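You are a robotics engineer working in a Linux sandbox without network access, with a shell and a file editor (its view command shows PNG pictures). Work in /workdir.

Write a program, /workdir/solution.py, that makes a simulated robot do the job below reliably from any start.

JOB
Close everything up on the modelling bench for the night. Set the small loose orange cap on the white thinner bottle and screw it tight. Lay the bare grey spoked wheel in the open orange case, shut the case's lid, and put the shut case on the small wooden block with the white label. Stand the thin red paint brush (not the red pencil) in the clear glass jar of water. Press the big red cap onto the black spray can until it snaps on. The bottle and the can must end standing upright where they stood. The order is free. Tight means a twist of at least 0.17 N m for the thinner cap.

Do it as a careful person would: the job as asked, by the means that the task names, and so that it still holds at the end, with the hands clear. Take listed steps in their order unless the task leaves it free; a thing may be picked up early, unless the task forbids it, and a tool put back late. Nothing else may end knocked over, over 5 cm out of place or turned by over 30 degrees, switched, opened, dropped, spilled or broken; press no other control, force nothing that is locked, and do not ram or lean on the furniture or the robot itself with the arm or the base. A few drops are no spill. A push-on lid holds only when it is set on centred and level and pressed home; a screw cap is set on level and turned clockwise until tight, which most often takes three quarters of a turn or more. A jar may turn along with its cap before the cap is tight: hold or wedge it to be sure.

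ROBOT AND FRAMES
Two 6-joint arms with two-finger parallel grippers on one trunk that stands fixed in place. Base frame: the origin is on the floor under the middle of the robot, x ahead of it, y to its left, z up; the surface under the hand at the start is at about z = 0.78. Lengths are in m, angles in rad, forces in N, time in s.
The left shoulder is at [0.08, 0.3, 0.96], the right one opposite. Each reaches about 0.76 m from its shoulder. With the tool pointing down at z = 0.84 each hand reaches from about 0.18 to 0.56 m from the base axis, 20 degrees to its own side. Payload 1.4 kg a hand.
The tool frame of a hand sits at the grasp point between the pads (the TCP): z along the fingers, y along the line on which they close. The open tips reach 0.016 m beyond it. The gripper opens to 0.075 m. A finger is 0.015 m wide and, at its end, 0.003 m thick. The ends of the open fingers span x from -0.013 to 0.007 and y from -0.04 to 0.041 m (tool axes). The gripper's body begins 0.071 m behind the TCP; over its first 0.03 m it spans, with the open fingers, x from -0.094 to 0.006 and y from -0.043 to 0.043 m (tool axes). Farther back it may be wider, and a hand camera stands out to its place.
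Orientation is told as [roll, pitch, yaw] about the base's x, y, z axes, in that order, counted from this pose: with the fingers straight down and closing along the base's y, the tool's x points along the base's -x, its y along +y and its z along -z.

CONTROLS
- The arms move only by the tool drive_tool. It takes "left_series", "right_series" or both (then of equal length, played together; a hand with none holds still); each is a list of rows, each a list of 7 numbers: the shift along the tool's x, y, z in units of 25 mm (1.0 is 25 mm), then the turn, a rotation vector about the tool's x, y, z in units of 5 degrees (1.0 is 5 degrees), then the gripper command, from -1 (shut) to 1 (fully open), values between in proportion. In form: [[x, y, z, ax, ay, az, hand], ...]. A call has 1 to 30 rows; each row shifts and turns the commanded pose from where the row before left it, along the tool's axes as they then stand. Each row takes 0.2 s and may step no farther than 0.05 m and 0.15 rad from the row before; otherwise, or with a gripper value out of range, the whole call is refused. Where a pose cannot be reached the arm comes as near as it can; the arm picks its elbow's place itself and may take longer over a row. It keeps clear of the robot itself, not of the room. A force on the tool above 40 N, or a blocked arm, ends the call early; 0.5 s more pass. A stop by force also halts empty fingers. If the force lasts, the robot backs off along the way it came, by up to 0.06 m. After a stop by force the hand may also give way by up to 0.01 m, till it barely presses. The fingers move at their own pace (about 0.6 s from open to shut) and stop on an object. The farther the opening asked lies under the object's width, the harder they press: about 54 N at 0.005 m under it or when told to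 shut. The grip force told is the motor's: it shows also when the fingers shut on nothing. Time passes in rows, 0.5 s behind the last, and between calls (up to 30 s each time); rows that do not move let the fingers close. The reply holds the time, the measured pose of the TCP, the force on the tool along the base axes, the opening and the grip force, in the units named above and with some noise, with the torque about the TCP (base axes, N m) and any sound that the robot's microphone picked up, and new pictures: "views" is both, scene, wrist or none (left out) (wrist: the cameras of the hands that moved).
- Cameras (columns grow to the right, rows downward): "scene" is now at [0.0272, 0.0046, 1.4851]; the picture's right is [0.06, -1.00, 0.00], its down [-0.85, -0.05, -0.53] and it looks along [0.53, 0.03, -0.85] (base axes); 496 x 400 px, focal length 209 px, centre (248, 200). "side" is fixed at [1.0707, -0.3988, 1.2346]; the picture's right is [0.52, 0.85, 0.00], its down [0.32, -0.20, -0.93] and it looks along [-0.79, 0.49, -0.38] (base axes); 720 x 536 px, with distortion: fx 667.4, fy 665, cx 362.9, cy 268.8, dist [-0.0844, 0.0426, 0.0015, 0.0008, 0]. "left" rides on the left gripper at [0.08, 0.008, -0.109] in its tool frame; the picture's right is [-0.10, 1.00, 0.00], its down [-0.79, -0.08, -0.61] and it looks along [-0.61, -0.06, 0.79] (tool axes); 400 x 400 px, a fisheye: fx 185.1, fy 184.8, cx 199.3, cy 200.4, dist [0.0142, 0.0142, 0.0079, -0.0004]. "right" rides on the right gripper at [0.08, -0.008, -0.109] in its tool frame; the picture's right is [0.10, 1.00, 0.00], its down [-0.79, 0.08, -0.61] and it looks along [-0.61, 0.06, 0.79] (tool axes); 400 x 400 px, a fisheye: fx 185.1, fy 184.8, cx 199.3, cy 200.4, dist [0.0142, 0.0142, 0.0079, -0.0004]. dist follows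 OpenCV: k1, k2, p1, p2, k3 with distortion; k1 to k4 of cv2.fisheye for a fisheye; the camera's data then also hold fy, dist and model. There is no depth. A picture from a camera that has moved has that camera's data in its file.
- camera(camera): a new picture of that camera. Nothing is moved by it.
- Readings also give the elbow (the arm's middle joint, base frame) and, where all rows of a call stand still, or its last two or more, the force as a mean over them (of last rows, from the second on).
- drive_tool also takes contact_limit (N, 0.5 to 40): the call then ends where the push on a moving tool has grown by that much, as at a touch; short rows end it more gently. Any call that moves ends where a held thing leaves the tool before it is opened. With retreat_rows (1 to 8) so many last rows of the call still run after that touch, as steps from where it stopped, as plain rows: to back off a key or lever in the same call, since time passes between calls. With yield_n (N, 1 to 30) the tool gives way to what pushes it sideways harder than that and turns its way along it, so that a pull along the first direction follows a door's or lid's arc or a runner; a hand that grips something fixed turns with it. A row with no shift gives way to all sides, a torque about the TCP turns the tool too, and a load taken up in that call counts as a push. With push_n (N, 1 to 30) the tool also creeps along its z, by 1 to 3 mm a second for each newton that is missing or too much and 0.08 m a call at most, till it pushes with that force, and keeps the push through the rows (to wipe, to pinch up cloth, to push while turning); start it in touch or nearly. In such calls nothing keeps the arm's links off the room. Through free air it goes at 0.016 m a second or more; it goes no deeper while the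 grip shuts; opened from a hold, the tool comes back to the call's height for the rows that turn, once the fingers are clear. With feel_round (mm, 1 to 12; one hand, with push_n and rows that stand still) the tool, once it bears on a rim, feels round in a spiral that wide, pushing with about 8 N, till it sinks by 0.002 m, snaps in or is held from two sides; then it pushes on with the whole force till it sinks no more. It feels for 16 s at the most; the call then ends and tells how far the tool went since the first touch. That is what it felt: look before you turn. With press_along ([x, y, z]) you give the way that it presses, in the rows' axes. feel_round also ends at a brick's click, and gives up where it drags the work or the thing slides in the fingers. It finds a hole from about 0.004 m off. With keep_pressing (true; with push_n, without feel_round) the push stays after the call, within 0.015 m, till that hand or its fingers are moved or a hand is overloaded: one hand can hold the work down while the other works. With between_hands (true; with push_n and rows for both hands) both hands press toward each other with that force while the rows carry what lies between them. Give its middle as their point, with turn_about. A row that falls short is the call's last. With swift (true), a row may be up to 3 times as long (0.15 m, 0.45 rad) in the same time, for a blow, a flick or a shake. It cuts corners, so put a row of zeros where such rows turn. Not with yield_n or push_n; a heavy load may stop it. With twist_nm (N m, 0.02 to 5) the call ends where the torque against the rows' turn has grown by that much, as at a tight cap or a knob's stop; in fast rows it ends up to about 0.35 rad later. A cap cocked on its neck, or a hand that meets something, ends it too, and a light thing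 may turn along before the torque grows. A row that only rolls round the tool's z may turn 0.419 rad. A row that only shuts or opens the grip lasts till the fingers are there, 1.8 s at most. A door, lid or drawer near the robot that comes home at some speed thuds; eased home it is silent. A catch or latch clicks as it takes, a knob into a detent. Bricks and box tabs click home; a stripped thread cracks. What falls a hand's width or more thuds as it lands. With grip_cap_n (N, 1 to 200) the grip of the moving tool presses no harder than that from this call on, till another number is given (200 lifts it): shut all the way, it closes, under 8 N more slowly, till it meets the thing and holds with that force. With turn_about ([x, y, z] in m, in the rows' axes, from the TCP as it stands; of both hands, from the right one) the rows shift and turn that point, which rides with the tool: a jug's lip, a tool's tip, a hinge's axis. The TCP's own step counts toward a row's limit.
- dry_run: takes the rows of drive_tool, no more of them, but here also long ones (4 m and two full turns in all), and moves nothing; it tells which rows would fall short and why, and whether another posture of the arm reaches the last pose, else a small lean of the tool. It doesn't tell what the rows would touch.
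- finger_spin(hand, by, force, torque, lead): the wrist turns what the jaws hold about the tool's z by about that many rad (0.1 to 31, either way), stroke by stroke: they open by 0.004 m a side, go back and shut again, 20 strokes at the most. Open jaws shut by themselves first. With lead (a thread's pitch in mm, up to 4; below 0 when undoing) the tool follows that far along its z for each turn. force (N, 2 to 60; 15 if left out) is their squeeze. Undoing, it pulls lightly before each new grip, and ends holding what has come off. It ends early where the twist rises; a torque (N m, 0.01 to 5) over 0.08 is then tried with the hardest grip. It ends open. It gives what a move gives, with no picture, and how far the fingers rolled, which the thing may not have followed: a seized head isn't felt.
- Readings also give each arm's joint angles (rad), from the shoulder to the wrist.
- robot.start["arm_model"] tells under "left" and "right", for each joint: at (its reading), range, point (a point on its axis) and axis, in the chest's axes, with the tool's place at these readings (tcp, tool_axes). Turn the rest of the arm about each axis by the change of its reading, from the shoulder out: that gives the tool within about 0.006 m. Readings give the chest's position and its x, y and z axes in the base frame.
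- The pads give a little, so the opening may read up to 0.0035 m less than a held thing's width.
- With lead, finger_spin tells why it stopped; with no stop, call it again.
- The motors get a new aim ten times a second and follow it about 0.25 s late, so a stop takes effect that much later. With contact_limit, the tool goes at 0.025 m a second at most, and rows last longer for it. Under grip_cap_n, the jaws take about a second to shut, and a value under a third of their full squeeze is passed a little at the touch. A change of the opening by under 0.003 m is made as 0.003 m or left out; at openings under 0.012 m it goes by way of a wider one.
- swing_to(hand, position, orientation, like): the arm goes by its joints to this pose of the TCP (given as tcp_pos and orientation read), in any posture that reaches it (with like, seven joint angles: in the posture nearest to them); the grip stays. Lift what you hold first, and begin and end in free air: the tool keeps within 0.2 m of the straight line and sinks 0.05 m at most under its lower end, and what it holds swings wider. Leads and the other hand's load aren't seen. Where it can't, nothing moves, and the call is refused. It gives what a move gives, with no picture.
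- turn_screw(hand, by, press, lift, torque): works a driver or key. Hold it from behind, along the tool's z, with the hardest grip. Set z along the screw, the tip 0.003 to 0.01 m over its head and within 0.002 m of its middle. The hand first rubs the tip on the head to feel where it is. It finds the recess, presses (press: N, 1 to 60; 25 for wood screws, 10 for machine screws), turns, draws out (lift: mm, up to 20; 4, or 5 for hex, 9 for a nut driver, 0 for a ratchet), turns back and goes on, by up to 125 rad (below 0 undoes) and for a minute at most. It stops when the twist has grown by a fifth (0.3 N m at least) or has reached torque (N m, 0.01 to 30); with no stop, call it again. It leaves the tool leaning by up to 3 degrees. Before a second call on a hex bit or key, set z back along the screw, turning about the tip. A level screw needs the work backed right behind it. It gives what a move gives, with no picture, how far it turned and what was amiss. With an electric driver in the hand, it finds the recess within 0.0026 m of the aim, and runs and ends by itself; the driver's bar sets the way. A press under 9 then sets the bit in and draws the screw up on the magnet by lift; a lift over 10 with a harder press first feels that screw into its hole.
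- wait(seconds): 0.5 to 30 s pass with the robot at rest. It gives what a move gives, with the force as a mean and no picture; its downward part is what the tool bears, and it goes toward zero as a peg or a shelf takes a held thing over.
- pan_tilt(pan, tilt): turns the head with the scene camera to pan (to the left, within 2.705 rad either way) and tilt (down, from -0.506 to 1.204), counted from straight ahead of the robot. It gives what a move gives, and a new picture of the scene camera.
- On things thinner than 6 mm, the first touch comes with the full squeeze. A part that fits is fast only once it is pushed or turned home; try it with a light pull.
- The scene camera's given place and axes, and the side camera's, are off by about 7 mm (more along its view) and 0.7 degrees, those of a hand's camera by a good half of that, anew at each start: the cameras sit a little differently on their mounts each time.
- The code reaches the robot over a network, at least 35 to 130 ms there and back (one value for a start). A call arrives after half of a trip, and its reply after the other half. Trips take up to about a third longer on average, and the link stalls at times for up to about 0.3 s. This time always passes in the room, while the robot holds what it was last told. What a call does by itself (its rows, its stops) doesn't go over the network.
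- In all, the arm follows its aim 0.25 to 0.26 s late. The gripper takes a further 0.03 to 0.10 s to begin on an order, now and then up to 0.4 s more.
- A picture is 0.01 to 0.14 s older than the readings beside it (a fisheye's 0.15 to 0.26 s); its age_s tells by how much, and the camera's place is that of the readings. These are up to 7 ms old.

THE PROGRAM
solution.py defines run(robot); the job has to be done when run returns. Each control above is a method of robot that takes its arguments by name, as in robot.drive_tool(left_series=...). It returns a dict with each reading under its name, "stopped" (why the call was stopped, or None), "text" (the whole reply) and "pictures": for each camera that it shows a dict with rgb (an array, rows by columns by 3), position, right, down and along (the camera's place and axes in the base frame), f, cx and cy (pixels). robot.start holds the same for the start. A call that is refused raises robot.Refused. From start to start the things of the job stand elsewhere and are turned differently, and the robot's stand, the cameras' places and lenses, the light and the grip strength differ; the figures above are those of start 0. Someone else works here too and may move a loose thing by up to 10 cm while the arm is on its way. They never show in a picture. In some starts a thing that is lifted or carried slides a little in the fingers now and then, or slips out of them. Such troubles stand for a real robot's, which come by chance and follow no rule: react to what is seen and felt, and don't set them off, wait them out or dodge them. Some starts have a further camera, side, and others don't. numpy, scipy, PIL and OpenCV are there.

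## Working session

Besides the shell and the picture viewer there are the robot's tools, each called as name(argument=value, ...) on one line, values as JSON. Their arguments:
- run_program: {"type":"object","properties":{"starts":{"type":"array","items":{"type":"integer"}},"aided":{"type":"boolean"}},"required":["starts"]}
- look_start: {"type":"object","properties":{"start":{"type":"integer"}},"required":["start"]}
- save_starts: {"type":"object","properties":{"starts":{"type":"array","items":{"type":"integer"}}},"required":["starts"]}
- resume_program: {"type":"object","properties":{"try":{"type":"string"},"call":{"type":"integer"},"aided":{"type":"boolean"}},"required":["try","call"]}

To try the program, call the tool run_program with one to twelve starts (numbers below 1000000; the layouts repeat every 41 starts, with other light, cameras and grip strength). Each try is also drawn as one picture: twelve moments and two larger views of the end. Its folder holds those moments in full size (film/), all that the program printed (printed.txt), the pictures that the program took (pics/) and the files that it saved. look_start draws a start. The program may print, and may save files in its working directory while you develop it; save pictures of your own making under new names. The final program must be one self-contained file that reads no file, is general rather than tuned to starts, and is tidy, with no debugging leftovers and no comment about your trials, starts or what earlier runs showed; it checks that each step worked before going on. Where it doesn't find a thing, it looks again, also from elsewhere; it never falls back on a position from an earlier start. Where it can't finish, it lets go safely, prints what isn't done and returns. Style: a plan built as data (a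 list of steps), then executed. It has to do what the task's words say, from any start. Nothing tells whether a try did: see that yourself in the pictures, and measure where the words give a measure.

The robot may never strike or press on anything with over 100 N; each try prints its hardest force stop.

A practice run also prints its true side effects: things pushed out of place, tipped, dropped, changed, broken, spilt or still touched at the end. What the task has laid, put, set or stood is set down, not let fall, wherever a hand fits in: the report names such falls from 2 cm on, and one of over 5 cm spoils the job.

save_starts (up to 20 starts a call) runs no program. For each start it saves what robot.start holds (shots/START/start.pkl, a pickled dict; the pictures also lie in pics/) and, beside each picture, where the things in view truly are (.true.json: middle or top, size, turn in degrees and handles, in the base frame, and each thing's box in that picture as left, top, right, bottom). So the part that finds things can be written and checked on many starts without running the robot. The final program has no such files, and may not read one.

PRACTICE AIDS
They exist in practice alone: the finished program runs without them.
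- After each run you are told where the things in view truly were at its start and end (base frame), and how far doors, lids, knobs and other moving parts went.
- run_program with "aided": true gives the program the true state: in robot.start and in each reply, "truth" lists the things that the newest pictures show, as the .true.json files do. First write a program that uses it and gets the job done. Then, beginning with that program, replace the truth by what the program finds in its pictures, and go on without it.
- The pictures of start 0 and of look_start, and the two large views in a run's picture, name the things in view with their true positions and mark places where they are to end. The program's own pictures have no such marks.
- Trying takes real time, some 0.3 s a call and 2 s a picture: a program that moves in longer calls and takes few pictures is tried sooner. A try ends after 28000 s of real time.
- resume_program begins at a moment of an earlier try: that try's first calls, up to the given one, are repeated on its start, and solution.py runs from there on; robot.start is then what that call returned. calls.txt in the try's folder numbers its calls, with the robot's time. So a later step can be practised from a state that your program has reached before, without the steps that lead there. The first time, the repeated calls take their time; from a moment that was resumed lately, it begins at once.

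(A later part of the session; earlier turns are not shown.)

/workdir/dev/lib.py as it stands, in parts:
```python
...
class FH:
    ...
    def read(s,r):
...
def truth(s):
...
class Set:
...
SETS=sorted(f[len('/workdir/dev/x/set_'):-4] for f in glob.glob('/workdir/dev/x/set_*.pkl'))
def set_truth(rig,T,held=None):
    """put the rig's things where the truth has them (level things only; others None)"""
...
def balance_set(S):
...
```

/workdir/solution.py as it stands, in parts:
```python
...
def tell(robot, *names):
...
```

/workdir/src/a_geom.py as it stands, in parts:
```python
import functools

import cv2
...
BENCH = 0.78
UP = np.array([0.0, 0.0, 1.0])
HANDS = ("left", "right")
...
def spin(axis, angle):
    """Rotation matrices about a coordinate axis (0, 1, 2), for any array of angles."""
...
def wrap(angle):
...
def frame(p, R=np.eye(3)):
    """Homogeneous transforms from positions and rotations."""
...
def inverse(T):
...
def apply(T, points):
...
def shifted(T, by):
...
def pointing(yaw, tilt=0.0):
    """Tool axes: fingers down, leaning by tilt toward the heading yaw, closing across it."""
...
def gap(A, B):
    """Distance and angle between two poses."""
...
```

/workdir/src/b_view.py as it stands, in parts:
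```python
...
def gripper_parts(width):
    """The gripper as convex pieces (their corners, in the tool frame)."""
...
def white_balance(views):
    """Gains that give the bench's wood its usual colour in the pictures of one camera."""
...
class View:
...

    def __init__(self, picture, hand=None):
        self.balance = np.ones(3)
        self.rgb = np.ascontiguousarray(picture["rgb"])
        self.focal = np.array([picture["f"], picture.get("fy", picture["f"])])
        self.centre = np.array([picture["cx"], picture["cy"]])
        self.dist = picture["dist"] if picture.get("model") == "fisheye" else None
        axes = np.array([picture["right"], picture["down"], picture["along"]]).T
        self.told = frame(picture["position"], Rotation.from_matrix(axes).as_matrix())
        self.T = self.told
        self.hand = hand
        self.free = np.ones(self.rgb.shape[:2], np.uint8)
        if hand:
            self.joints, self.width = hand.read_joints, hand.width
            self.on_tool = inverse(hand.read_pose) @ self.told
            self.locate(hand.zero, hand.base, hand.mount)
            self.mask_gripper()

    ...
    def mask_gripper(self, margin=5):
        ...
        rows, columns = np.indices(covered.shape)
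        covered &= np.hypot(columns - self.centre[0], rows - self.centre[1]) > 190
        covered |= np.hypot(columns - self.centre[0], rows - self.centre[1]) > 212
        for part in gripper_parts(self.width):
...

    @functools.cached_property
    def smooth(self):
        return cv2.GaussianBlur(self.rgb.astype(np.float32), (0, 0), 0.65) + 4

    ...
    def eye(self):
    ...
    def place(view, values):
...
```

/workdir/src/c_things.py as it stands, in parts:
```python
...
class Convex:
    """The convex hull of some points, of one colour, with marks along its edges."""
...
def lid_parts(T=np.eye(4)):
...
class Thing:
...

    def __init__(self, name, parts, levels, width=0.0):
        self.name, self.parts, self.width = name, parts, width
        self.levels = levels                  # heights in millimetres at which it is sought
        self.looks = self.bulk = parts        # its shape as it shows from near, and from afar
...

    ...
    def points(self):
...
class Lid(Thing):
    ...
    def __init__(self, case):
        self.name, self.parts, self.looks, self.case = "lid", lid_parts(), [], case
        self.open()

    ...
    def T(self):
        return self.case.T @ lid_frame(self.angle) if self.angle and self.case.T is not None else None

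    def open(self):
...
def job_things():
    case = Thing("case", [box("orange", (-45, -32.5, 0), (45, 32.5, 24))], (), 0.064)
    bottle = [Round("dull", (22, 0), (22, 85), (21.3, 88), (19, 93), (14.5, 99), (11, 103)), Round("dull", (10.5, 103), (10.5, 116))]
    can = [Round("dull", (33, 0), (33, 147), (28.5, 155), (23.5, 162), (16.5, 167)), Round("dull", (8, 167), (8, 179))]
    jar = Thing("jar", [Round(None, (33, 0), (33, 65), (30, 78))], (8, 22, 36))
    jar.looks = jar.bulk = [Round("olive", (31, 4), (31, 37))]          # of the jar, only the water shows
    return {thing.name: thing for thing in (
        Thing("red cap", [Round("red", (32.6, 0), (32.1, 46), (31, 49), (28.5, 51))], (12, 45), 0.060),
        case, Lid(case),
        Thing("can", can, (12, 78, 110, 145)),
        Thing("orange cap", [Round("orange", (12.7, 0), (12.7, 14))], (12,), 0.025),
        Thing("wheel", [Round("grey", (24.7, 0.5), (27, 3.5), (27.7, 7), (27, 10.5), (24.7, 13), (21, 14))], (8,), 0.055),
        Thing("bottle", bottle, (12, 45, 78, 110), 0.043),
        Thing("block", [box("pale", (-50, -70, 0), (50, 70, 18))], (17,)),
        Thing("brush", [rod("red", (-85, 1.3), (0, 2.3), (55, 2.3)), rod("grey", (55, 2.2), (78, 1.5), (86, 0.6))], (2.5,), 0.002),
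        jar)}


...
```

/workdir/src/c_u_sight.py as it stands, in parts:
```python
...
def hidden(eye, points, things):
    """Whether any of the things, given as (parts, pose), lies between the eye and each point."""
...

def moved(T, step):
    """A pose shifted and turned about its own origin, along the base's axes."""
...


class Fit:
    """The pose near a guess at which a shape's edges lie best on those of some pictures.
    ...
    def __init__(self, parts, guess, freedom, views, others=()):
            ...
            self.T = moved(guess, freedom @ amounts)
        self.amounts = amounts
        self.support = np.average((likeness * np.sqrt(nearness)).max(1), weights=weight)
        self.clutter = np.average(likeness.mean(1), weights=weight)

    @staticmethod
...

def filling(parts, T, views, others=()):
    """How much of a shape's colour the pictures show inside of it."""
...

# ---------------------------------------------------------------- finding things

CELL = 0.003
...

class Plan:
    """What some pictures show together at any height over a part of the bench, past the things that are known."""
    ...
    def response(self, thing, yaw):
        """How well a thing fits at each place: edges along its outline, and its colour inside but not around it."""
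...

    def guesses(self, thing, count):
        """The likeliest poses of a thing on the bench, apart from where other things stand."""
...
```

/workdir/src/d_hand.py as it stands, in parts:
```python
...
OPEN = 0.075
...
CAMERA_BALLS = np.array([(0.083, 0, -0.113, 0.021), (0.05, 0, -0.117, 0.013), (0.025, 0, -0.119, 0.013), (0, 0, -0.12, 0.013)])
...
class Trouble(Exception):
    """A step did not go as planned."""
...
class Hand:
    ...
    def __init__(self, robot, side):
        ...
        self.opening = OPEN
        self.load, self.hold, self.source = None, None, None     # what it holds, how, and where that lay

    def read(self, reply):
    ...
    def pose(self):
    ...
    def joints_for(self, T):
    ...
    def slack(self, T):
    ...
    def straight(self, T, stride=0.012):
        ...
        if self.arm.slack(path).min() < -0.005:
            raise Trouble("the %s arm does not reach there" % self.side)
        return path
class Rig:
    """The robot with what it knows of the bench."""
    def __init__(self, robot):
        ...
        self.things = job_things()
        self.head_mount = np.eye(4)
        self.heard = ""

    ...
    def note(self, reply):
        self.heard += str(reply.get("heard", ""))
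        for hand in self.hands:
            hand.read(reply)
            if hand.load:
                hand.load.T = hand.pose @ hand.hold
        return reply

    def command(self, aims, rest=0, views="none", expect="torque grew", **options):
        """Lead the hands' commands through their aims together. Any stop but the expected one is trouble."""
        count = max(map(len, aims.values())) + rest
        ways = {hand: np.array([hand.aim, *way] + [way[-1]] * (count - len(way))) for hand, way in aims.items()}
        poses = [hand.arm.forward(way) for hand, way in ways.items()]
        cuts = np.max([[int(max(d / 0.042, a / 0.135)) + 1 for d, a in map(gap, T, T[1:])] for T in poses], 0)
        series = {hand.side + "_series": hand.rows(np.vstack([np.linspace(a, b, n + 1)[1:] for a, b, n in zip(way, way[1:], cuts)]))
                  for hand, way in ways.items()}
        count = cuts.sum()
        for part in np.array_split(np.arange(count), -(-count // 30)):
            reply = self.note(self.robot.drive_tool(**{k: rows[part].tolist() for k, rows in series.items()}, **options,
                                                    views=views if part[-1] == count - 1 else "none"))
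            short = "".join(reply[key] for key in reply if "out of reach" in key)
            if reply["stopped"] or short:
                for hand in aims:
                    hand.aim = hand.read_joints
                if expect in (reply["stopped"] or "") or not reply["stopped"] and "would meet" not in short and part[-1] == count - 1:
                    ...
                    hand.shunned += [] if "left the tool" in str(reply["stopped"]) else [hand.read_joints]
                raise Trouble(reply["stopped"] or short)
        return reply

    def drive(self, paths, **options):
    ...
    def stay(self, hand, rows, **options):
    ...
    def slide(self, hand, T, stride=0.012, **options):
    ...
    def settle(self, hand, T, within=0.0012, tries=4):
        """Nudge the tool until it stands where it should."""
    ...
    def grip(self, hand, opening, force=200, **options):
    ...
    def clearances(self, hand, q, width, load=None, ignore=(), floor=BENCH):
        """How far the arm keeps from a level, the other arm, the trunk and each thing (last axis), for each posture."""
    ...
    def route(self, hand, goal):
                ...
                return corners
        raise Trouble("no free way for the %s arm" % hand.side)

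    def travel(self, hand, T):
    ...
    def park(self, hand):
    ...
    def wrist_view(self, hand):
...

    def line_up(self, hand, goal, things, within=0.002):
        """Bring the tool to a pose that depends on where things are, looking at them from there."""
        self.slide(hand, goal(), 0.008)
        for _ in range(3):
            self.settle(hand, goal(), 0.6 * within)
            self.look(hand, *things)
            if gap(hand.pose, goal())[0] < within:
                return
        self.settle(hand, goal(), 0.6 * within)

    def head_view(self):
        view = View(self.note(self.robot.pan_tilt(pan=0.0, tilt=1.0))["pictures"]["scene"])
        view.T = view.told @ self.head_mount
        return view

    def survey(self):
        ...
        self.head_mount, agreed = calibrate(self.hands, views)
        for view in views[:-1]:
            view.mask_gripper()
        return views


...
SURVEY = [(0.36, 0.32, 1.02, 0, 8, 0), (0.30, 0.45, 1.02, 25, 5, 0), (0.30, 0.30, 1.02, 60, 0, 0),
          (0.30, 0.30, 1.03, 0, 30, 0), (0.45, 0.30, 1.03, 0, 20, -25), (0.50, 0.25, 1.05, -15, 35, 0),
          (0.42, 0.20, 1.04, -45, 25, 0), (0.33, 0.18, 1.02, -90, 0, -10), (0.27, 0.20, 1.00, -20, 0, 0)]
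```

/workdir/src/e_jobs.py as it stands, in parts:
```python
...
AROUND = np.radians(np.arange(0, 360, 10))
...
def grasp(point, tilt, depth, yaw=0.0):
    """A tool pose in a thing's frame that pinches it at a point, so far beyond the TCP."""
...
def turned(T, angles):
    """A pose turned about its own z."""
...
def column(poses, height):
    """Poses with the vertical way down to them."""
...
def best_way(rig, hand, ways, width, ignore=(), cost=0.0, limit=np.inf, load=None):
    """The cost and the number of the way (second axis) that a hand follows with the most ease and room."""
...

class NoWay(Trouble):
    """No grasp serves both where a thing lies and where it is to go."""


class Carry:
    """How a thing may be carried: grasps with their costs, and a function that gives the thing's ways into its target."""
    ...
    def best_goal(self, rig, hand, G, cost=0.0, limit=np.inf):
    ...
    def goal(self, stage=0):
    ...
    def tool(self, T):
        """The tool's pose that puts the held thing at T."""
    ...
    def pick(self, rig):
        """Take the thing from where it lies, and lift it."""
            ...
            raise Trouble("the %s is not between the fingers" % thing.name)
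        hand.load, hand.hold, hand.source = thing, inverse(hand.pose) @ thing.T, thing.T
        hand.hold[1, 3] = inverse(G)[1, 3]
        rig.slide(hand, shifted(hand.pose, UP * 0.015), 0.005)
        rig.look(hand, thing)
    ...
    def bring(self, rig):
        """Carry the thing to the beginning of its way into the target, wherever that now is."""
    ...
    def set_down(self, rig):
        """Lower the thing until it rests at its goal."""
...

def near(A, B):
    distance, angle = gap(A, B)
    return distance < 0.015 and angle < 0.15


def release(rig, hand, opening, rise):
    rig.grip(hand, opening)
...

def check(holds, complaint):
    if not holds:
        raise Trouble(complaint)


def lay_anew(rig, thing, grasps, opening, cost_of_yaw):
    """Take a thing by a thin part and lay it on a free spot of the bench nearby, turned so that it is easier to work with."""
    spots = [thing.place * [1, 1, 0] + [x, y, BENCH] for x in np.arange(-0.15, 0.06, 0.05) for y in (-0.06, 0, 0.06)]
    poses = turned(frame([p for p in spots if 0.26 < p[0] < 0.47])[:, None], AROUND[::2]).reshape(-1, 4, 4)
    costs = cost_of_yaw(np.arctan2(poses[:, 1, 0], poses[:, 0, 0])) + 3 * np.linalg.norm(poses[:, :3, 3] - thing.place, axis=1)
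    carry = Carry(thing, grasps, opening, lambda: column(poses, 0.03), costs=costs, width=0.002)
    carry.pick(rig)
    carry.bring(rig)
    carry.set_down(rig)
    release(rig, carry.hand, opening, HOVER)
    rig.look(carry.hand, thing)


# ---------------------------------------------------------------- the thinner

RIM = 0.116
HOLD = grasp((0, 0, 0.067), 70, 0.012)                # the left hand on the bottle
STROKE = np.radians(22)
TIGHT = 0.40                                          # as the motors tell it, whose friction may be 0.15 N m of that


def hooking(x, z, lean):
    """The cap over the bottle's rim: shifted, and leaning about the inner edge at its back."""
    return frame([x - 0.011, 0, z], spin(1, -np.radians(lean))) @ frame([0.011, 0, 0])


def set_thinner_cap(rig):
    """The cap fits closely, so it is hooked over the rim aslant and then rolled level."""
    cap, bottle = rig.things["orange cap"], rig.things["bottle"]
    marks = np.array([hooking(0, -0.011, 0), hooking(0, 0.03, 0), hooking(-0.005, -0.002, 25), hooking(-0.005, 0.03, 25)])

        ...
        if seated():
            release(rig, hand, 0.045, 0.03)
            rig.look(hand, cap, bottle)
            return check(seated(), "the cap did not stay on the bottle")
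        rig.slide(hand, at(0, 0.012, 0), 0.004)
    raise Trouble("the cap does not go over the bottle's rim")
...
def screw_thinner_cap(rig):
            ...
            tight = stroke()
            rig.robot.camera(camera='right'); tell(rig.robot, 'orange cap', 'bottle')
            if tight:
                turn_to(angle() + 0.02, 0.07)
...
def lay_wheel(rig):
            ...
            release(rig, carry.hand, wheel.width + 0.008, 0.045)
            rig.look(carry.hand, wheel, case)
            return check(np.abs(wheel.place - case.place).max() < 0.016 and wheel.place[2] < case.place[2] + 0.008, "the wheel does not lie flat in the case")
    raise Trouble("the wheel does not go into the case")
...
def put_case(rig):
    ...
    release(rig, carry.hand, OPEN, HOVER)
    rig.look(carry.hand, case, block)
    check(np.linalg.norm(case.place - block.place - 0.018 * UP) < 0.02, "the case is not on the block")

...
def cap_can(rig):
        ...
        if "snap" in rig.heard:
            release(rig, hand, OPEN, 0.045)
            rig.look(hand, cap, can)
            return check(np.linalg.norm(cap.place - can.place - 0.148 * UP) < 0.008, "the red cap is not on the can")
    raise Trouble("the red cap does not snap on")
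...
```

```bash
cd /workdir; python3 - <<'E'
def sub(f,a,b):
    s=open(f).read(); assert a in s,(f,a); open(f,'w').write(s.replace(a,b))
C='src/c_things.py'; B='src/b_view.py'; U='src/c_u_sight.py'; D='src/d_hand.py'; E='src/e_jobs.py'
# things: usual support, base
sub(C,'''    def __init__(self, name, parts, levels, width=0.0):
        self.name, self.parts, self.width = name, parts, width
''','''    def __init__(self, name, parts, levels, plain, width=0.0):
        self.name, self.parts, self.width = name, parts, width
        self.plain = plain                    # how much of its outline commonly shows
        self.base = None                      # what it has been put on or in
''')
sub(C,'(), 0.064)','(), 0.7, 0.064)'); sub(C,'(12, 45), 0.060','(12, 45), 0.85, 0.060'); sub(C,'(12, 78, 110, 145))','(12, 78, 110, 145), 0.42)')
sub(C,'(12,), 0.025','(12,), 0.75, 0.025'); sub(C,'(8,), 0.055','(8,), 0.85, 0.055'); sub(C,'(12, 45, 78, 110), 0.043','(12, 45, 78, 110), 0.45, 0.043')
sub(C,'(17,))','(17,), 0.45)'); sub(C,'(2.5,), 0.002','(2.5,), 0.55, 0.002'); sub(C,'(8, 22, 36))','(8, 22, 36), 0.45)')
sub(C,'self.name, self.parts, self.looks, self.case = "lid", lid_parts(), [], case','self.name, self.parts, self.looks, self.base = "lid", lid_parts(), [], case')
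s=open(C).read(); open(C,'w').write(s.replace('self.case.','self.base.'))
sub(B,'''    def __init__(self, picture, hand=None):
        self.balance = np.ones(3)
''','''    def __init__(self, picture, hand=None):
        self.balance = hand.balance if hand else np.ones(3)
''')
s=open(U).read()
i=s.index('def filling('); j=s.index('# ---------------------------------------------------------------- finding things')
s=s[:i]+'''def fit_standing(thing, T, views, others, shift=0.008):
    """Fit a thing that stands level. A lean comes from the camera's error, and is taken out so that the top stays."""
    def level(T, height):
        yaw = np.arctan2(T[1, 0], T[0, 0])
        return frame(T[:3, 3] + height * (T[:3, 2] - UP), spin(2, yaw))

    guess = level(T, 0)
    if abs(guess[2, 3] - BENCH) < 0.008:
        guess[2, 3] = BENCH
    fit = Fit(thing.looks, guess, np.diag([shift, shift, 0.0018, 0.01, 0.01, 0 if thing.round else 0.08]), views, others)
    fit.T = level(fit.T, thing.points[:, 2].max())
    return fit


'''+s[j:]
s=s.replace("        self.amounts = amounts\n","").replace("        self.clutter = np.average(likeness.mean(1), weights=weight)\n","")
s=s.replace("class Plan:","class Overlay:")
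i=s.index('    def guesses(')
s=s[:i]+'''    def find(self, thing, others):
        """The best fit of a thing on the bench, from the likeliest places and from where it was."""
        yaws = np.radians([0] if thing.round else np.arange(0, 360, 4 if thing.name == "brush" else 10))
        scores = np.array([self.response(thing, yaw) for yaw in yaws])
        for other in self.known:
            scores[:, other.distance(self.grid + UP * 0.01) < 0] -= 1
        guesses, left = [], scores.copy()
        for _ in range(5):
            k, i, j = np.unravel_index(left.argmax(), left.shape)
            guesses.append(frame(self.grid[i, j], spin(2, yaws[k])))
            left[np.abs(wrap(yaws - yaws[k])) < 0.4, max(i - 6, 0):i + 7, max(j - 6, 0):j + 7] = -9

        def merit(fit):
            i, j = np.clip(((fit.T[:2, 3] - self.grid[0, 0, :2]) / CELL).round().astype(int), 1, np.array(scores.shape[1:]) - 2)
            turn = np.abs(wrap(yaws - np.arctan2(fit.T[1, 0], fit.T[0, 0])))
            stayed = thing.T is not None and near(fit.T, thing.T)
            return scores[turn <= turn.min() + 0.08, i - 1:i + 2, j - 1:j + 2].max() + fit.support * min(fit.length / 60, 1) + 0.06 * stayed

        return max((fit_standing(thing, T, self.views, others, 0.006) for T in guesses + [thing.T] * (thing.T is not None)), key=merit)
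'''
s=s.replace('def moved(T, step):','''def near(A, B):
    distance, angle = gap(A, B)
    return distance < 0.015 and angle < 0.15


def moved(T, step):''')
open(U,'w').write(s)
sub(E,'''def near(A, B):
    distance, angle = gap(A, B)
    return distance < 0.015 and angle < 0.15


''','')
sub(E,'''def check(holds, complaint):
    if not holds:
        raise Trouble(complaint)


''','')
sub(D,'''@functools.cache
def gripper_points''','''def check(holds, complaint):
    if not holds:
        raise Trouble(complaint)


@functools.cache
def gripper_points''')
sub(D,'''        self.load, self.hold, self.source = None, None, None     # what it holds, how, and where that lay
''','''        self.balance = np.ones(3)
        self.load = None

    def take(self, thing, middle):
        """Note that the fingers hold a thing, whose origin lies so far along their line from their middle."""
        self.load, self.source, self.held_width = thing, thing.T, self.width
        self.hold = inverse(self.pose) @ thing.T
        self.hold[1, 3] = middle
        self.first_hold = self.hold
''')
sub(E,'''        hand.load, hand.hold, hand.source = thing, inverse(hand.pose) @ thing.T, thing.T
        hand.hold[1, 3] = inverse(G)[1, 3]
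''','''        hand.take(thing, inverse(G)[1, 3])
        thing.base = None
''')
sub(D,'''        self.head_mount = np.eye(4)
''','''        self.head_mount, self.head_balance = np.eye(4), np.ones(3)
''')
sub(D,'''            if hand.load:
                hand.load.T = hand.pose @ hand.hold
        return reply
''','''            if hand.load:
                hand.load.T = hand.pose @ hand.hold
        return reply

    def check_loads(self):
        for hand in self.hands:
            if hand.load and hand.width < 0.4 * hand.held_width:
                thing, hand.load, hand.load.T = hand.load, None, None
                raise Trouble("the %s has slipped out" % thing.name)
''')
sub(D,"                thing, hand.load, hand.load.T = hand.load, None, None\n","                thing, hand.load = hand.load, None\n                thing.T = None\n")
sub(D,'''                raise Trouble(reply["stopped"] or short)
''','''                raise Trouble(reply["stopped"] or short)
            self.check_loads()
''')
sub(D,'''        self.slide(hand, goal(), 0.008)
        for _ in range(3):
            self.settle(hand, goal(), 0.6 * within)
            self.look(hand, *things)
''','''        self.slide(hand, goal(), 0.008)
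        for _ in range(3):
            self.settle(hand, goal(), 0.6 * within)
            self.look(hand, *things)
            distance, angle = gap(hand.pose, goal())
            check(distance < 0.03 and angle < 0.5, "the %s is not where it was" % things[-1].name)
''')
sub(D,"            if gap(hand.pose, goal())[0] < within:\n                return","            if distance < within:\n                return")
sub(D,"        view.T = view.told @ self.head_mount\n","        view.T, view.balance = view.told @ self.head_mount, self.head_balance\n")
sub(D,'''        for view in views[:-1]:
            view.mask_gripper()
        return views
''','''        for hand in self.hands:
            own = [view for view in views if view.hand is hand]
            hand.balance[:] = white_balance(own)
            for view in own:
                view.mask_gripper()
        self.head_balance[:] = white_balance(views[-1:])
        return views

    def tour(self, chance):
        """Pictures of the bench from postures about those of the survey, as far as there is room for them."""
        views = []
        for hand in self.hands:
            for x, y, z, *angles in SURVEY[:1] + SURVEY[3:8] + chance.normal(0, [0.025, 0.025, 0, 10, 3, 3], (6, 6)):
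                yaw, tilt, sway = np.radians(angles)
                T = frame([x, y * hand.sign, z + 0.02], pointing(yaw * hand.sign, tilt + 0.15) @ spin(0, sway * hand.sign))
                if hand.slack(T) > 0.03 and self.clearances(hand, hand.joints_for(T), hand.width).min() > 0.025:
                    with contextlib.suppress(NoWay):
                        self.travel(hand, T)
                        views.append(self.wrist_view(hand))
            self.park(hand)
        return views + [self.head_view()]
''')
sub(D,"SURVEY[:1] + SURVEY[3:8] + chance.normal","np.array(SURVEY[:1] + SURVEY[3:8]) + chance.normal")
sub(D,'''    def line_up(self, hand, goal''','''    def blockers(self, thing, hand=None):
        """The shapes that may hide a thing, with their poses."""
        shapes = [(other.looks, other.T) for other in self.things.values() if other is not thing and other.T is not None]
        if hand:
            other = self.other(hand)
            shapes.append(([Convex(part) for part in gripper_parts(other.width)], other.pose))
        return shapes

    def known(self, thing):
        return [other for other in self.things.values() if other.T is not None and other.looks and thing not in (other, other.base)]

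    def look(self, hand, *things):
        """Take a picture and bring the poses of these things up to date. Tells whether all of them showed in it."""
        view = self.wrist_view(hand)
        return all([self.follow_load(hand, view) if thing is hand.load else self.follow(thing, view) for thing in things])

    def follow(self, thing, view):
        others = self.blockers(thing, view.hand)
        fit = fit_standing(thing, thing.T, [view], others)
        if fit.length < 40:
            return False
        if fit.support < 0.6 and abs(thing.place[2] - BENCH) < 0.008 and not thing.base:
            area = thing.place[:2] + [[-0.2, -0.2], [0.2, 0.2]]
            fit = Overlay([view], self.known(thing), area).find(thing, others)
        check(fit.support > 0.5 * thing.plain, "the %s is not where it was" % thing.name)
        thing.T = fit.T
        return True

    def follow_load(self, hand, view):
        """A held thing keeps its first hold, unless the picture clearly shows that it has slid or swung between the pads."""
        thing, guess, axes = hand.load, hand.pose @ hand.first_hold, hand.pose[:3, :3]
        lever = guess[:3, 3] - apply(hand.pose, np.array([[-0.003, 0, 0.01]]))[0]
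        fits = []
        for shift, swing in ((0.002, 0.025), (0.006, 0.2)):
            turns = axes * [0.015, swing, 0.015]
            freedom = np.block([[axes * [shift, 0.0015, shift], np.cross(turns.T, lever).T], [np.zeros((3, 3)), turns]])
            fits.append(Fit(thing.looks, guess, freedom, [view], self.blockers(thing)))
        slid = fits[1].support > fits[0].support + 0.1
        fit = fits[int(slid)]
        if fit.length < 25:
            return False
        check(fit.support > 0.4 * thing.plain, "the %s does not sit right in the fingers" % thing.name)
        thing.T, hand.hold = fit.T, inverse(hand.pose) @ fit.T
        if slid:
            hand.first_hold = hand.hold
        return True

    def take_stock(self, views):
        """Find everything that stands free on the bench. What has been put on a thing goes along with it."""
        free = [thing for thing in self.things.values() if not thing.base]
        earlier = {thing: thing.T for thing in free}
        for thing in free:
            thing.T = None
        for again in (False, True):
            for thing in free:
                if not again or thing.T is None or thing.name in ("red cap", "case", "can"):
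                    thing.T = earlier[thing]
                    fit = Overlay(views, self.known(thing)).find(thing, self.blockers(thing))
                    thing.T = fit.T if fit.support > 0.55 * thing.plain else None
        for thing, T in earlier.items():
            riders = [other for other in self.things.values() if other.base is thing and other.looks and other.T is not None]
            if riders and thing.T is None:
                thing.T = T
            for rider in riders:
                rider.T = shifted(rider.T, thing.place - T[:3, 3])

    def line_up(self, hand, goal''')
sub(D,'''def check(holds''','''class NoWay(Trouble):
    """The arm has no room or no reach for something."""


def check(holds''')
sub(E,'''class NoWay(Trouble):
    """No grasp serves both where a thing lies and where it is to go."""


''','')
sub(D,'raise Trouble("no free way','raise NoWay("no free way'); sub(D,'raise Trouble("the %s arm does not reach','raise NoWay("the %s arm does not reach')
sub('src/a_geom.py','import functools\n','import collections\nimport contextlib\nimport functools\n')
# jobs
sub(E,'''def lay_anew(rig, thing, grasps, opening, cost_of_yaw):
    """Take a thing by a thin part and lay it on a free spot of the bench nearby, turned so that it is easier to work with."""
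    spots = [thing.place * [1, 1, 0] + [x, y, BENCH] for x in np.arange(-0.15, 0.06, 0.05) for y in (-0.06, 0, 0.06)]
    poses = turned(frame([p for p in spots if 0.26 < p[0] < 0.47])[:, None], AROUND[::2]).reshape(-1, 4, 4)
    costs = cost_of_yaw(np.arctan2(poses[:, 1, 0], poses[:, 0, 0])) + 3 * np.linalg.norm(poses[:, :3, 3] - thing.place, axis=1)
''','''def spots_around(place):
    """Poses on the open part of the bench about a place, and what their distance from it costs."""
    middle = np.r_[np.clip(place[0], 0.3, 0.5), place[1], BENCH]
    spots = [middle + [x, y, 0] for x in (-0.12, -0.06, 0, 0.06) for y in (-0.12, -0.06, 0, 0.06, 0.12) if 0.26 < middle[0] + x < 0.51]
    poses = turned(frame(spots)[:, None], AROUND[::2]).reshape(-1, 4, 4)
    return poses, 4 * np.linalg.norm(poses[:, :3, 3] - place, axis=1)


def inspect(rig, point, *things, hands=None):
    """Look at things from a viewpoint of their own, with a point of them well ahead of the fingers."""
    poses = np.array([grasp(point, tilt, depth, yaw) for depth in (0.13, 0.17) for tilt in (10, 25, 40, 55) for yaw in AROUND[::2]])
    targets = point + 0.02 * np.vstack([np.eye(3), -np.eye(3)])
    shapes = [(thing.looks, thing.T) for thing in rig.things.values() if thing.T is not None and thing not in things
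              and all(thing is not hand.load for hand in rig.hands)]
    costs = np.array([6 * hidden(eye, targets, shapes).mean() for eye in apply(poses, CAMERA_BALLS[:1, :3])[:, 0]])
    costs += 0.5 * (1 + poses[:, 2, 2])
    plans = [(*best_way(rig, hand, poses[None], hand.width, cost=costs, load=hand.load and apply(hand.hold, hand.load.points[::5])), hand)
             for hand in hands or rig.hands]
    _, k, hand = min(plans, key=lambda plan: plan[0])
    if k is None:
        raise NoWay("no viewpoint for the " + things[0].name)
    rig.park(rig.other(hand))
    rig.travel(hand, poses[k])
    check(rig.look(hand, *things), "the %s does not show" % things[0].name)
    return hand


def lay_anew(rig, thing, grasps, opening, cost_of_yaw):
    """Take a thing by a thin part and lay it on a free spot of the bench nearby, turned so that it is easier to work with."""
    poses, costs = spots_around(thing.place)
    costs = costs + cost_of_yaw(np.arctan2(poses[:, 1, 0], poses[:, 0, 0]))
''')
sub(E,'''            release(rig, hand, 0.045, 0.03)
            rig.look(hand, cap, bottle)
''','''            release(rig, hand, 0.045, 0.03)
            cap.base = bottle
            rig.look(hand, bottle, cap)
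''')
sub(E,'''            rig.robot.camera(camera='right'); tell(rig.robot, 'orange cap', 'bottle')
''','')
sub(E,'''            rig.look(carry.hand, wheel, case)
            return check(''','''            wheel.base = case
            rig.look(carry.hand, case, wheel)
            return check(''')
sub(E,'''    rig.look(carry.hand, case, block)
''','''    case.base = block
    rig.look(carry.hand, case, block)
''')
sub(E,'''            release(rig, hand, OPEN, 0.045)
''','''            release(rig, hand, OPEN, 0.045)
            cap.base = can
''')
s=open(E).read(); i=s.index('    carry.pick(rig)\n    carry.bring(rig)\n    hand = carry.hand\n    rig.line_up(hand, lambda: carry.tool(carry.goal(-1))')
s=s[:i]+'''    carry.pick(rig)
    hand = inspect(rig, jar.place + UP * 0.03, jar, hands=[carry.hand])
    carry.bring(rig)
    rig.line_up(hand, lambda: carry.tool(carry.goal(-1)), [brush], 0.004)
    rig.slide(hand, carry.tool(carry.goal()), 0.008, rest=1)
    rig.grip(hand, 0.03)
    hand.load, brush.base = None, jar
    rig.grip(hand, OPEN)
    rig.slide(hand, shifted(hand.pose @ frame([0, 0, -0.05]), UP * 0.06))
    see_brush_standing(rig)


def see_brush_standing(rig):
    """The brush leans on the jar's rim, toward some heading."""
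    brush, jar = rig.things["brush"], rig.things["jar"]
    view = rig.wrist_view(inspect(rig, jar.place + UP * 0.07, jar))
    leaning = frame([-0.024, 0, 0.006], spin(2, np.pi) @ spin(1, np.radians(61))) @ frame([-0.085, 0, -0.0025])
    freedom = np.diag([0.005, 0.005, 0.003, 0.06, 0.06, 0.1])
    fits = [Fit(brush.looks[:1], T, freedom, [view], rig.blockers(brush)) for T in turned(frame(jar.place), AROUND) @ leaning]
    fit = max(fits, key=lambda fit: fit.support * min(fit.length / 60, 1))
    log('   standing brush %.2f %d' % (fit.support, fit.length))
    check(fit.support > 0.45, "the brush does not stand in the jar")
    brush.T = fit.T
'''
open(E,'w').write(s)
E
cat > src/f_plan.py <<'E'


# ---------------------------------------------------------------- the plan

def sits_on(name, base_name, height, within):
    """A check, from a viewpoint of its own, that a thing still sits on another."""
    def verify(rig):
        thing, base = rig.things[name], rig.things[base_name]
        inspect(rig, thing.place, thing, base)
        check(np.linalg.norm(thing.place - base.place - height * UP) < within, "the %s is not on the %s" % (name, base_name))
    return verify


Step = collections.namedtuple("Step", "what action things after verify")

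PLAN = [
    Step("set the orange cap on the bottle", set_thinner_cap, ("orange cap", "bottle"), None, sits_on("orange cap", "bottle", 0.106, 0.012)),
    Step("lay the wheel in the case", lay_wheel, ("wheel", "case"), None, None),
    Step("shut the case", shut_case, ("case",), lay_wheel, None),
    Step("put the case on the block", put_case, ("case", "block"), shut_case, sits_on("case", "block", 0.018, 0.025)),
    Step("screw the orange cap tight", screw_thinner_cap, ("bottle",), set_thinner_cap, None),
    Step("press the red cap onto the can", cap_can, ("red cap", "can"), None, sits_on("red cap", "can", 0.148, 0.012)),
    Step("stand the brush in the jar", stand_brush, ("brush", "jar"), None, see_brush_standing),
]
ATTEMPTS = 5


def withdraw(rig, hand):
    """Move the hand a little way off whatever it is at: upward if it can, else back along the fingers."""
    for rise, back in ((0.05, 0), (0.04, 0.03), (0.02, 0.04), (0.02, 0), (0, 0.03)):
        with contextlib.suppress(NoWay):
            return rig.slide(hand, shifted(hand.pose @ frame([0, 0, -back]), UP * rise), 0.008)


def put_back(rig, hand):
    """Set the held thing down where it lay, or on a free spot near there."""
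    thing = hand.load
    poses, costs = spots_around(hand.source[:3, 3])
    carry = Carry(thing, [], hand.held_width + 0.015, lambda: column(np.concatenate([hand.source[None], poses]), 0.03),
                  costs=np.r_[0, costs + 0.5], width=hand.held_width)
    carry.hand = hand
    _, carry.way = carry.best_goal(rig, hand, inverse(hand.hold))
    check(carry.way is not None, "no place for the " + thing.name)
    rig.travel(hand, carry.tool(carry.goal(-1)))
    carry.set_down(rig)
    release(rig, hand, carry.opening, 0.03)


def clear_hands(rig):
    """After trouble: put down what is held, let go, and take both hands out of the way."""
    for hand in rig.hands[::-1]:
        for _ in range(4):
            with contextlib.suppress(Trouble, rig.robot.Refused):
                if np.abs(hand.read_joints - hand.parking).max() < 0.1 and not hand.load:
                    break
                rig.stay(hand, 2)
                if not hand.load:
                    rig.grip(hand, max(hand.opening, hand.width + 0.015))
                withdraw(rig, hand)
                if hand.load:
                    put_back(rig, hand)
                rig.park(hand)


def undo(rig, done, step):
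    """Count a step, and those that rest on it, as not done."""
    done.discard(step.action)
    if len(step.things) > 1:
        rig.things[step.things[0]].base = None
    for later in PLAN:
        if later.after is step.action:
            done.discard(later.action)


def run(robot):
    rig, chance = Rig(robot), np.random.default_rng(0)
    done, verified, failures = set(), set(), collections.Counter()
    rig.take_stock(rig.survey())
    while True:
        ready = [step for step in PLAN if step.action not in done and step.after in done | {None} and failures[step] < ATTEMPTS]
        unchecked = [step for step in PLAN if step.action in done - verified and step.verify]
        if not ready and not unchecked:
            break
        step = min(ready, key=lambda step: failures[step] // 2) if ready else unchecked[0]
        try:
            for name in step.things:
                check(rig.things[name].T is not None, "the %s is not to be seen" % name)
            log('=====', step.what, 'verify' if not ready else '')
            if ready:
                verified.clear()
                step.action(rig)
                done.add(step.action)
            else:
                step.verify(rig)
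                verified.add(step.action)
            for hand in rig.hands:
                rig.park(hand)
        except (Trouble, robot.Refused) as trouble:
            print("%s: %s" % (step.what, trouble))
            log('TROUBLE', trouble)
            failures[step] += 1
            if not (ready and step.action in done):
                undo(rig, done, step)
            clear_hands(rig)
            with contextlib.suppress(Trouble, robot.Refused):
                rig.take_stock(rig.tour(chance))
    for step in PLAN:
        if step.action not in done:
            print("Not done:", step.what)
E
cat > dev/harness.py <<'E'


# ================================================================ DEV HARNESS
import pickle, time, os, re, sys
np.set_printoptions(precision=2, suppress=True, linewidth=200)
LOGF = None; ROBOT = None
def log(*a):
    print(*a, file=LOGF, flush=True)
class Proxy:
    def __init__(s, robot):
        global LOGF, ROBOT
        LOGF = open('log.txt', 'w'); ROBOT = s
        s.r = robot; s.start = robot.start; s.Refused = robot.Refused; s.n = 0; s.truth = {}; s.last = robot.start
        s.note(robot.start); s.pk = open('calls.pkl', 'wb'); s.tag = ''
        pickle.dump(('start', {}, robot.start, ''), s.pk)
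    def note(s, r):
        for t in r.get('truth', []) or []: s.truth[t['name']] = t
    def __getattr__(s, name):
        f = getattr(s.r, name)
        def call(**k):
            s.n += 1
            r = f(**k); s.note(r)
            hs = [h for h in HANDS if h + '_series' in k or k.get('hand') == h]
            txt = ' '.join('%s n%d p%s F%s w%.1f g%.0f' % (h[0], len(k.get(h + '_series', [])), np.round(np.array(r[h + '_tcp_pos']) * 1e3).astype(int), np.round(r.get(h + '_mean force', r[h + '_force'])).astype(int), r[h + '_width'] * 1e3, r[h + '_finger_force']) for h in hs)
            extra = ' '.join(str(b)[:90] for a, b in r.items() if 'reach' in a or a == 'heard')
            log('  #%d t%.0f %s' % (s.n, r.get('t', 0), name if name != 'drive_tool' else ''), txt, 'STOP ' + re.sub(r'stopped in | hand|the commanded pose is now the measured one', '', str(r['stopped'])) if r.get('stopped') else '', extra, 'pic' * bool(r.get('pictures')))
            pickle.dump((name, k, r, s.tag), s.pk); s.pk.flush()
            if s.n > 1100: raise RuntimeError('too many calls')
            return r
        return call
NAMES = {'bottle': 'thinner bottle', 'orange cap': 'thinner cap', 'can': 'spray can', 'red cap': 'lid', 'wheel': 'grey spoked wheel', 'case': 'orange parts case', 'block': 'wooden display base', 'jar': 'rinsing jar', 'brush': 'red paint brush'}
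def err(t):
    d = ROBOT.truth.get(NAMES[t.name])
    if t.T is None: return '%s NONE' % t.name
    if d is None: return '%s at %s' % (t.name, (t.place * 1e3).round().astype(int))
    mid = {'case': 0.024, 'jar': 0.078, 'brush': 0.005}.get(t.name, t.points[:, 2].max()) / 2
    e = (t.place + mid * t.T[:3, 2] - d['centre']) * 1e3
    yaw = '' if t.round else ' yaw%.0f' % np.degrees(wrap(np.arctan2(t.T[1, 0], t.T[0, 0]) - np.radians(d['yaw'])))
    return '%s e%s%s tilt%.0f/%s' % (t.name, e.round().astype(int), yaw, np.degrees(np.arccos(min(t.T[2, 2], 1))), d.get('tilt'))
FITS = []
_fit = Fit.__init__
def fit_init(self, *a, **k):
    _fit(self, *a, **k); FITS.append(self)
Fit.__init__ = fit_init
def state(rig):
    return dict(things={n: (t.T, t.base.name if t.base else None) for n, t in rig.things.items()}, lid=rig.things['lid'].angle,
                hands=[(h.load.name, h.hold, h.first_hold) if h.load else None for h in rig.hands])
def logged(name):
    f = getattr(Rig, name)
    def g(rig, a, view):
        t = a.load if name == 'follow_load' else a
        FITS.clear(); before = t.T; st = state(rig)
        pickle.dump(('follow', dict(thing=t.name, n=ROBOT.n, side=view.hand.side), st, name), ROBOT.pk)
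        try:
            return f(rig, a, view)
        finally:
            log('      =', 'held' * (name != 'follow'), err(t), 'sup', *['%.2f/%d' % (x.support, x.length) for x in FITS[:1] + sorted(FITS[1:], key=lambda x: -x.support)[:1]], 'moved %.0f' % (gap(before, t.T)[0] * 1e3) if gap(before, t.T)[0] > 0.006 else '')
    setattr(Rig, name, g)
logged('follow'); logged('follow_load')
_stock, _survey, _run = Rig.take_stock, Rig.survey, run
def take_stock(rig, views):
    t0 = time.process_time(); _stock(rig, views)
    log('STOCK %d views %.0fs' % (len(views), time.process_time() - t0), *[re.sub(r' tilt0/0| +', ' ', err(t)) for t in rig.things.values() if t.looks], sep='|')
def survey(rig):
    ROBOT.tag = 'survey'; v = _survey(rig); ROBOT.tag = ''
    pickle.dump(dict({h.side: (h.zero, h.base, h.mount, h.balance) for h in rig.hands}, head=rig.head_mount, head_balance=rig.head_balance), open('cal.pkl', 'wb'))
    return v
Rig.take_stock, Rig.survey = take_stock, survey
def run(robot):
    try:
        _run(Proxy(robot))
    except Exception:
        import traceback; log('CRASH', traceback.format_exc()[-900:]); print('crash')
    log('END cpu %.0f' % time.process_time())
E
cat > dev/build.sh <<'E'
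#!/bin/bash
# build.sh dev: with the logging harness; build.sh: the final program, without its log lines
cd /workdir
if [ -n "$1" ]; then cat src/[a-z]_*.py dev/harness.py > solution.py; else cat src/[a-z]_*.py | grep -v '^ *log(' > solution.py; fi
python3 -c "import ast;ast.parse(open('/workdir/solution.py').read())"
E
dev/build.sh dev; python3 -m pyflakes solution.py 2>&1 | head
cat > dev/t30.py <<'E'
exec(open('/workdir/dev/lib.py').read())
for run in SETS[int(sys.argv[1]):int(sys.argv[2])]:
    S=Set(run); V=balance_set(S); rig=S.rig; set_truth(rig,S.truth); T={n:rig.things[n].T for n in NAMES}; t0=time.time()
    for n in NAMES: rig.things[n].T=None
    rig.take_stock(V)
    print(run[-2:],*['%s %s'%(n[:3],'NONE' if rig.things[n].T is None else '%.0f'%(np.linalg.norm(rig.things[n].place-T[n][:3,3])*1e3)+('' if rig.things[n].round else '/%.0f'%np.degrees(gap(rig.things[n].T,T[n])[1]))) for n in NAMES],'%.0fs'%(time.time()-t0))
E
(python3 dev/t30.py 0 5 > /tmp/a.txt 2>&1 &  python3 dev/t30.py 5 10 > /tmp/b.txt 2>&1; wait); cat /tmp/a.txt /tmp/b.txt | tail -20
```

```text
python3.13: No module named pyflakes
t0 bot 2 ora 2 can 2 red 2 whe 2 cas 2/0 blo 3/180 jar 3 bru 4/0 26s
t7 bot 2 ora 3 can 3 red 3 whe 3 cas 2/0 blo 4/180 jar 3 bru 3/1 25s
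12 bot 3 ora 4 can 5 red 3 whe 3 cas 2/0 blo 3/180 jar 5 bru 4/1 23s
15 bot 1 ora 3 can 2 red 3 whe 2 cas 3/0 blo 3/180 jar 3 bru 5/0 25s
18 bot 3 ora 2 can 3 red 3 whe 1 cas 1/1 blo 4/180 jar 3 bru 2/1 26s
22 bot 3 ora 3 can 3 red 5 whe 2 cas 2/1 blo 4/0 jar 5 bru 5/0 26s
29 bot 3 ora 4 can 3 red 3 whe 4 cas 3/1 blo 3/179 jar 4 bru 5/0 23s
31 bot 3 ora 3 can 3 red 4 whe 2 cas 1/1 blo 3/1 jar 3 bru 2/0 24s
36 bot 3 ora 3 can 4 red 3 whe 2 cas 1/1 blo 2/179 jar 3 bru 2/0 26s
t6 bot 2 ora 3 can 3 red 5 whe 2 cas 2/0 blo 5/0 jar 4 bru 3/1 27s
```

```bash
cd /workdir; ls; wc -l src/*; cat dev/build.sh
```

```text
dev
pics
runs
shots
solution.py
src
start0
view
  139 src/a_geom.py
  246 src/b_view.py
  160 src/c_things.py
  195 src/c_u_sight.py
  424 src/d_hand.py
  496 src/e_jobs.py
  109 src/f_plan.py
 1769 total
#!/bin/bash
# build.sh dev: with the logging harness; build.sh: the final program, without its log lines
cd /workdir
if [ -n "$1" ]; then cat src/[a-z]_*.py dev/harness.py > solution.py; else cat src/[a-z]_*.py | grep -v '^ *log(' > solution.py; fi
python3 -c "import ast;ast.parse(open('/workdir/solution.py').read())"
```

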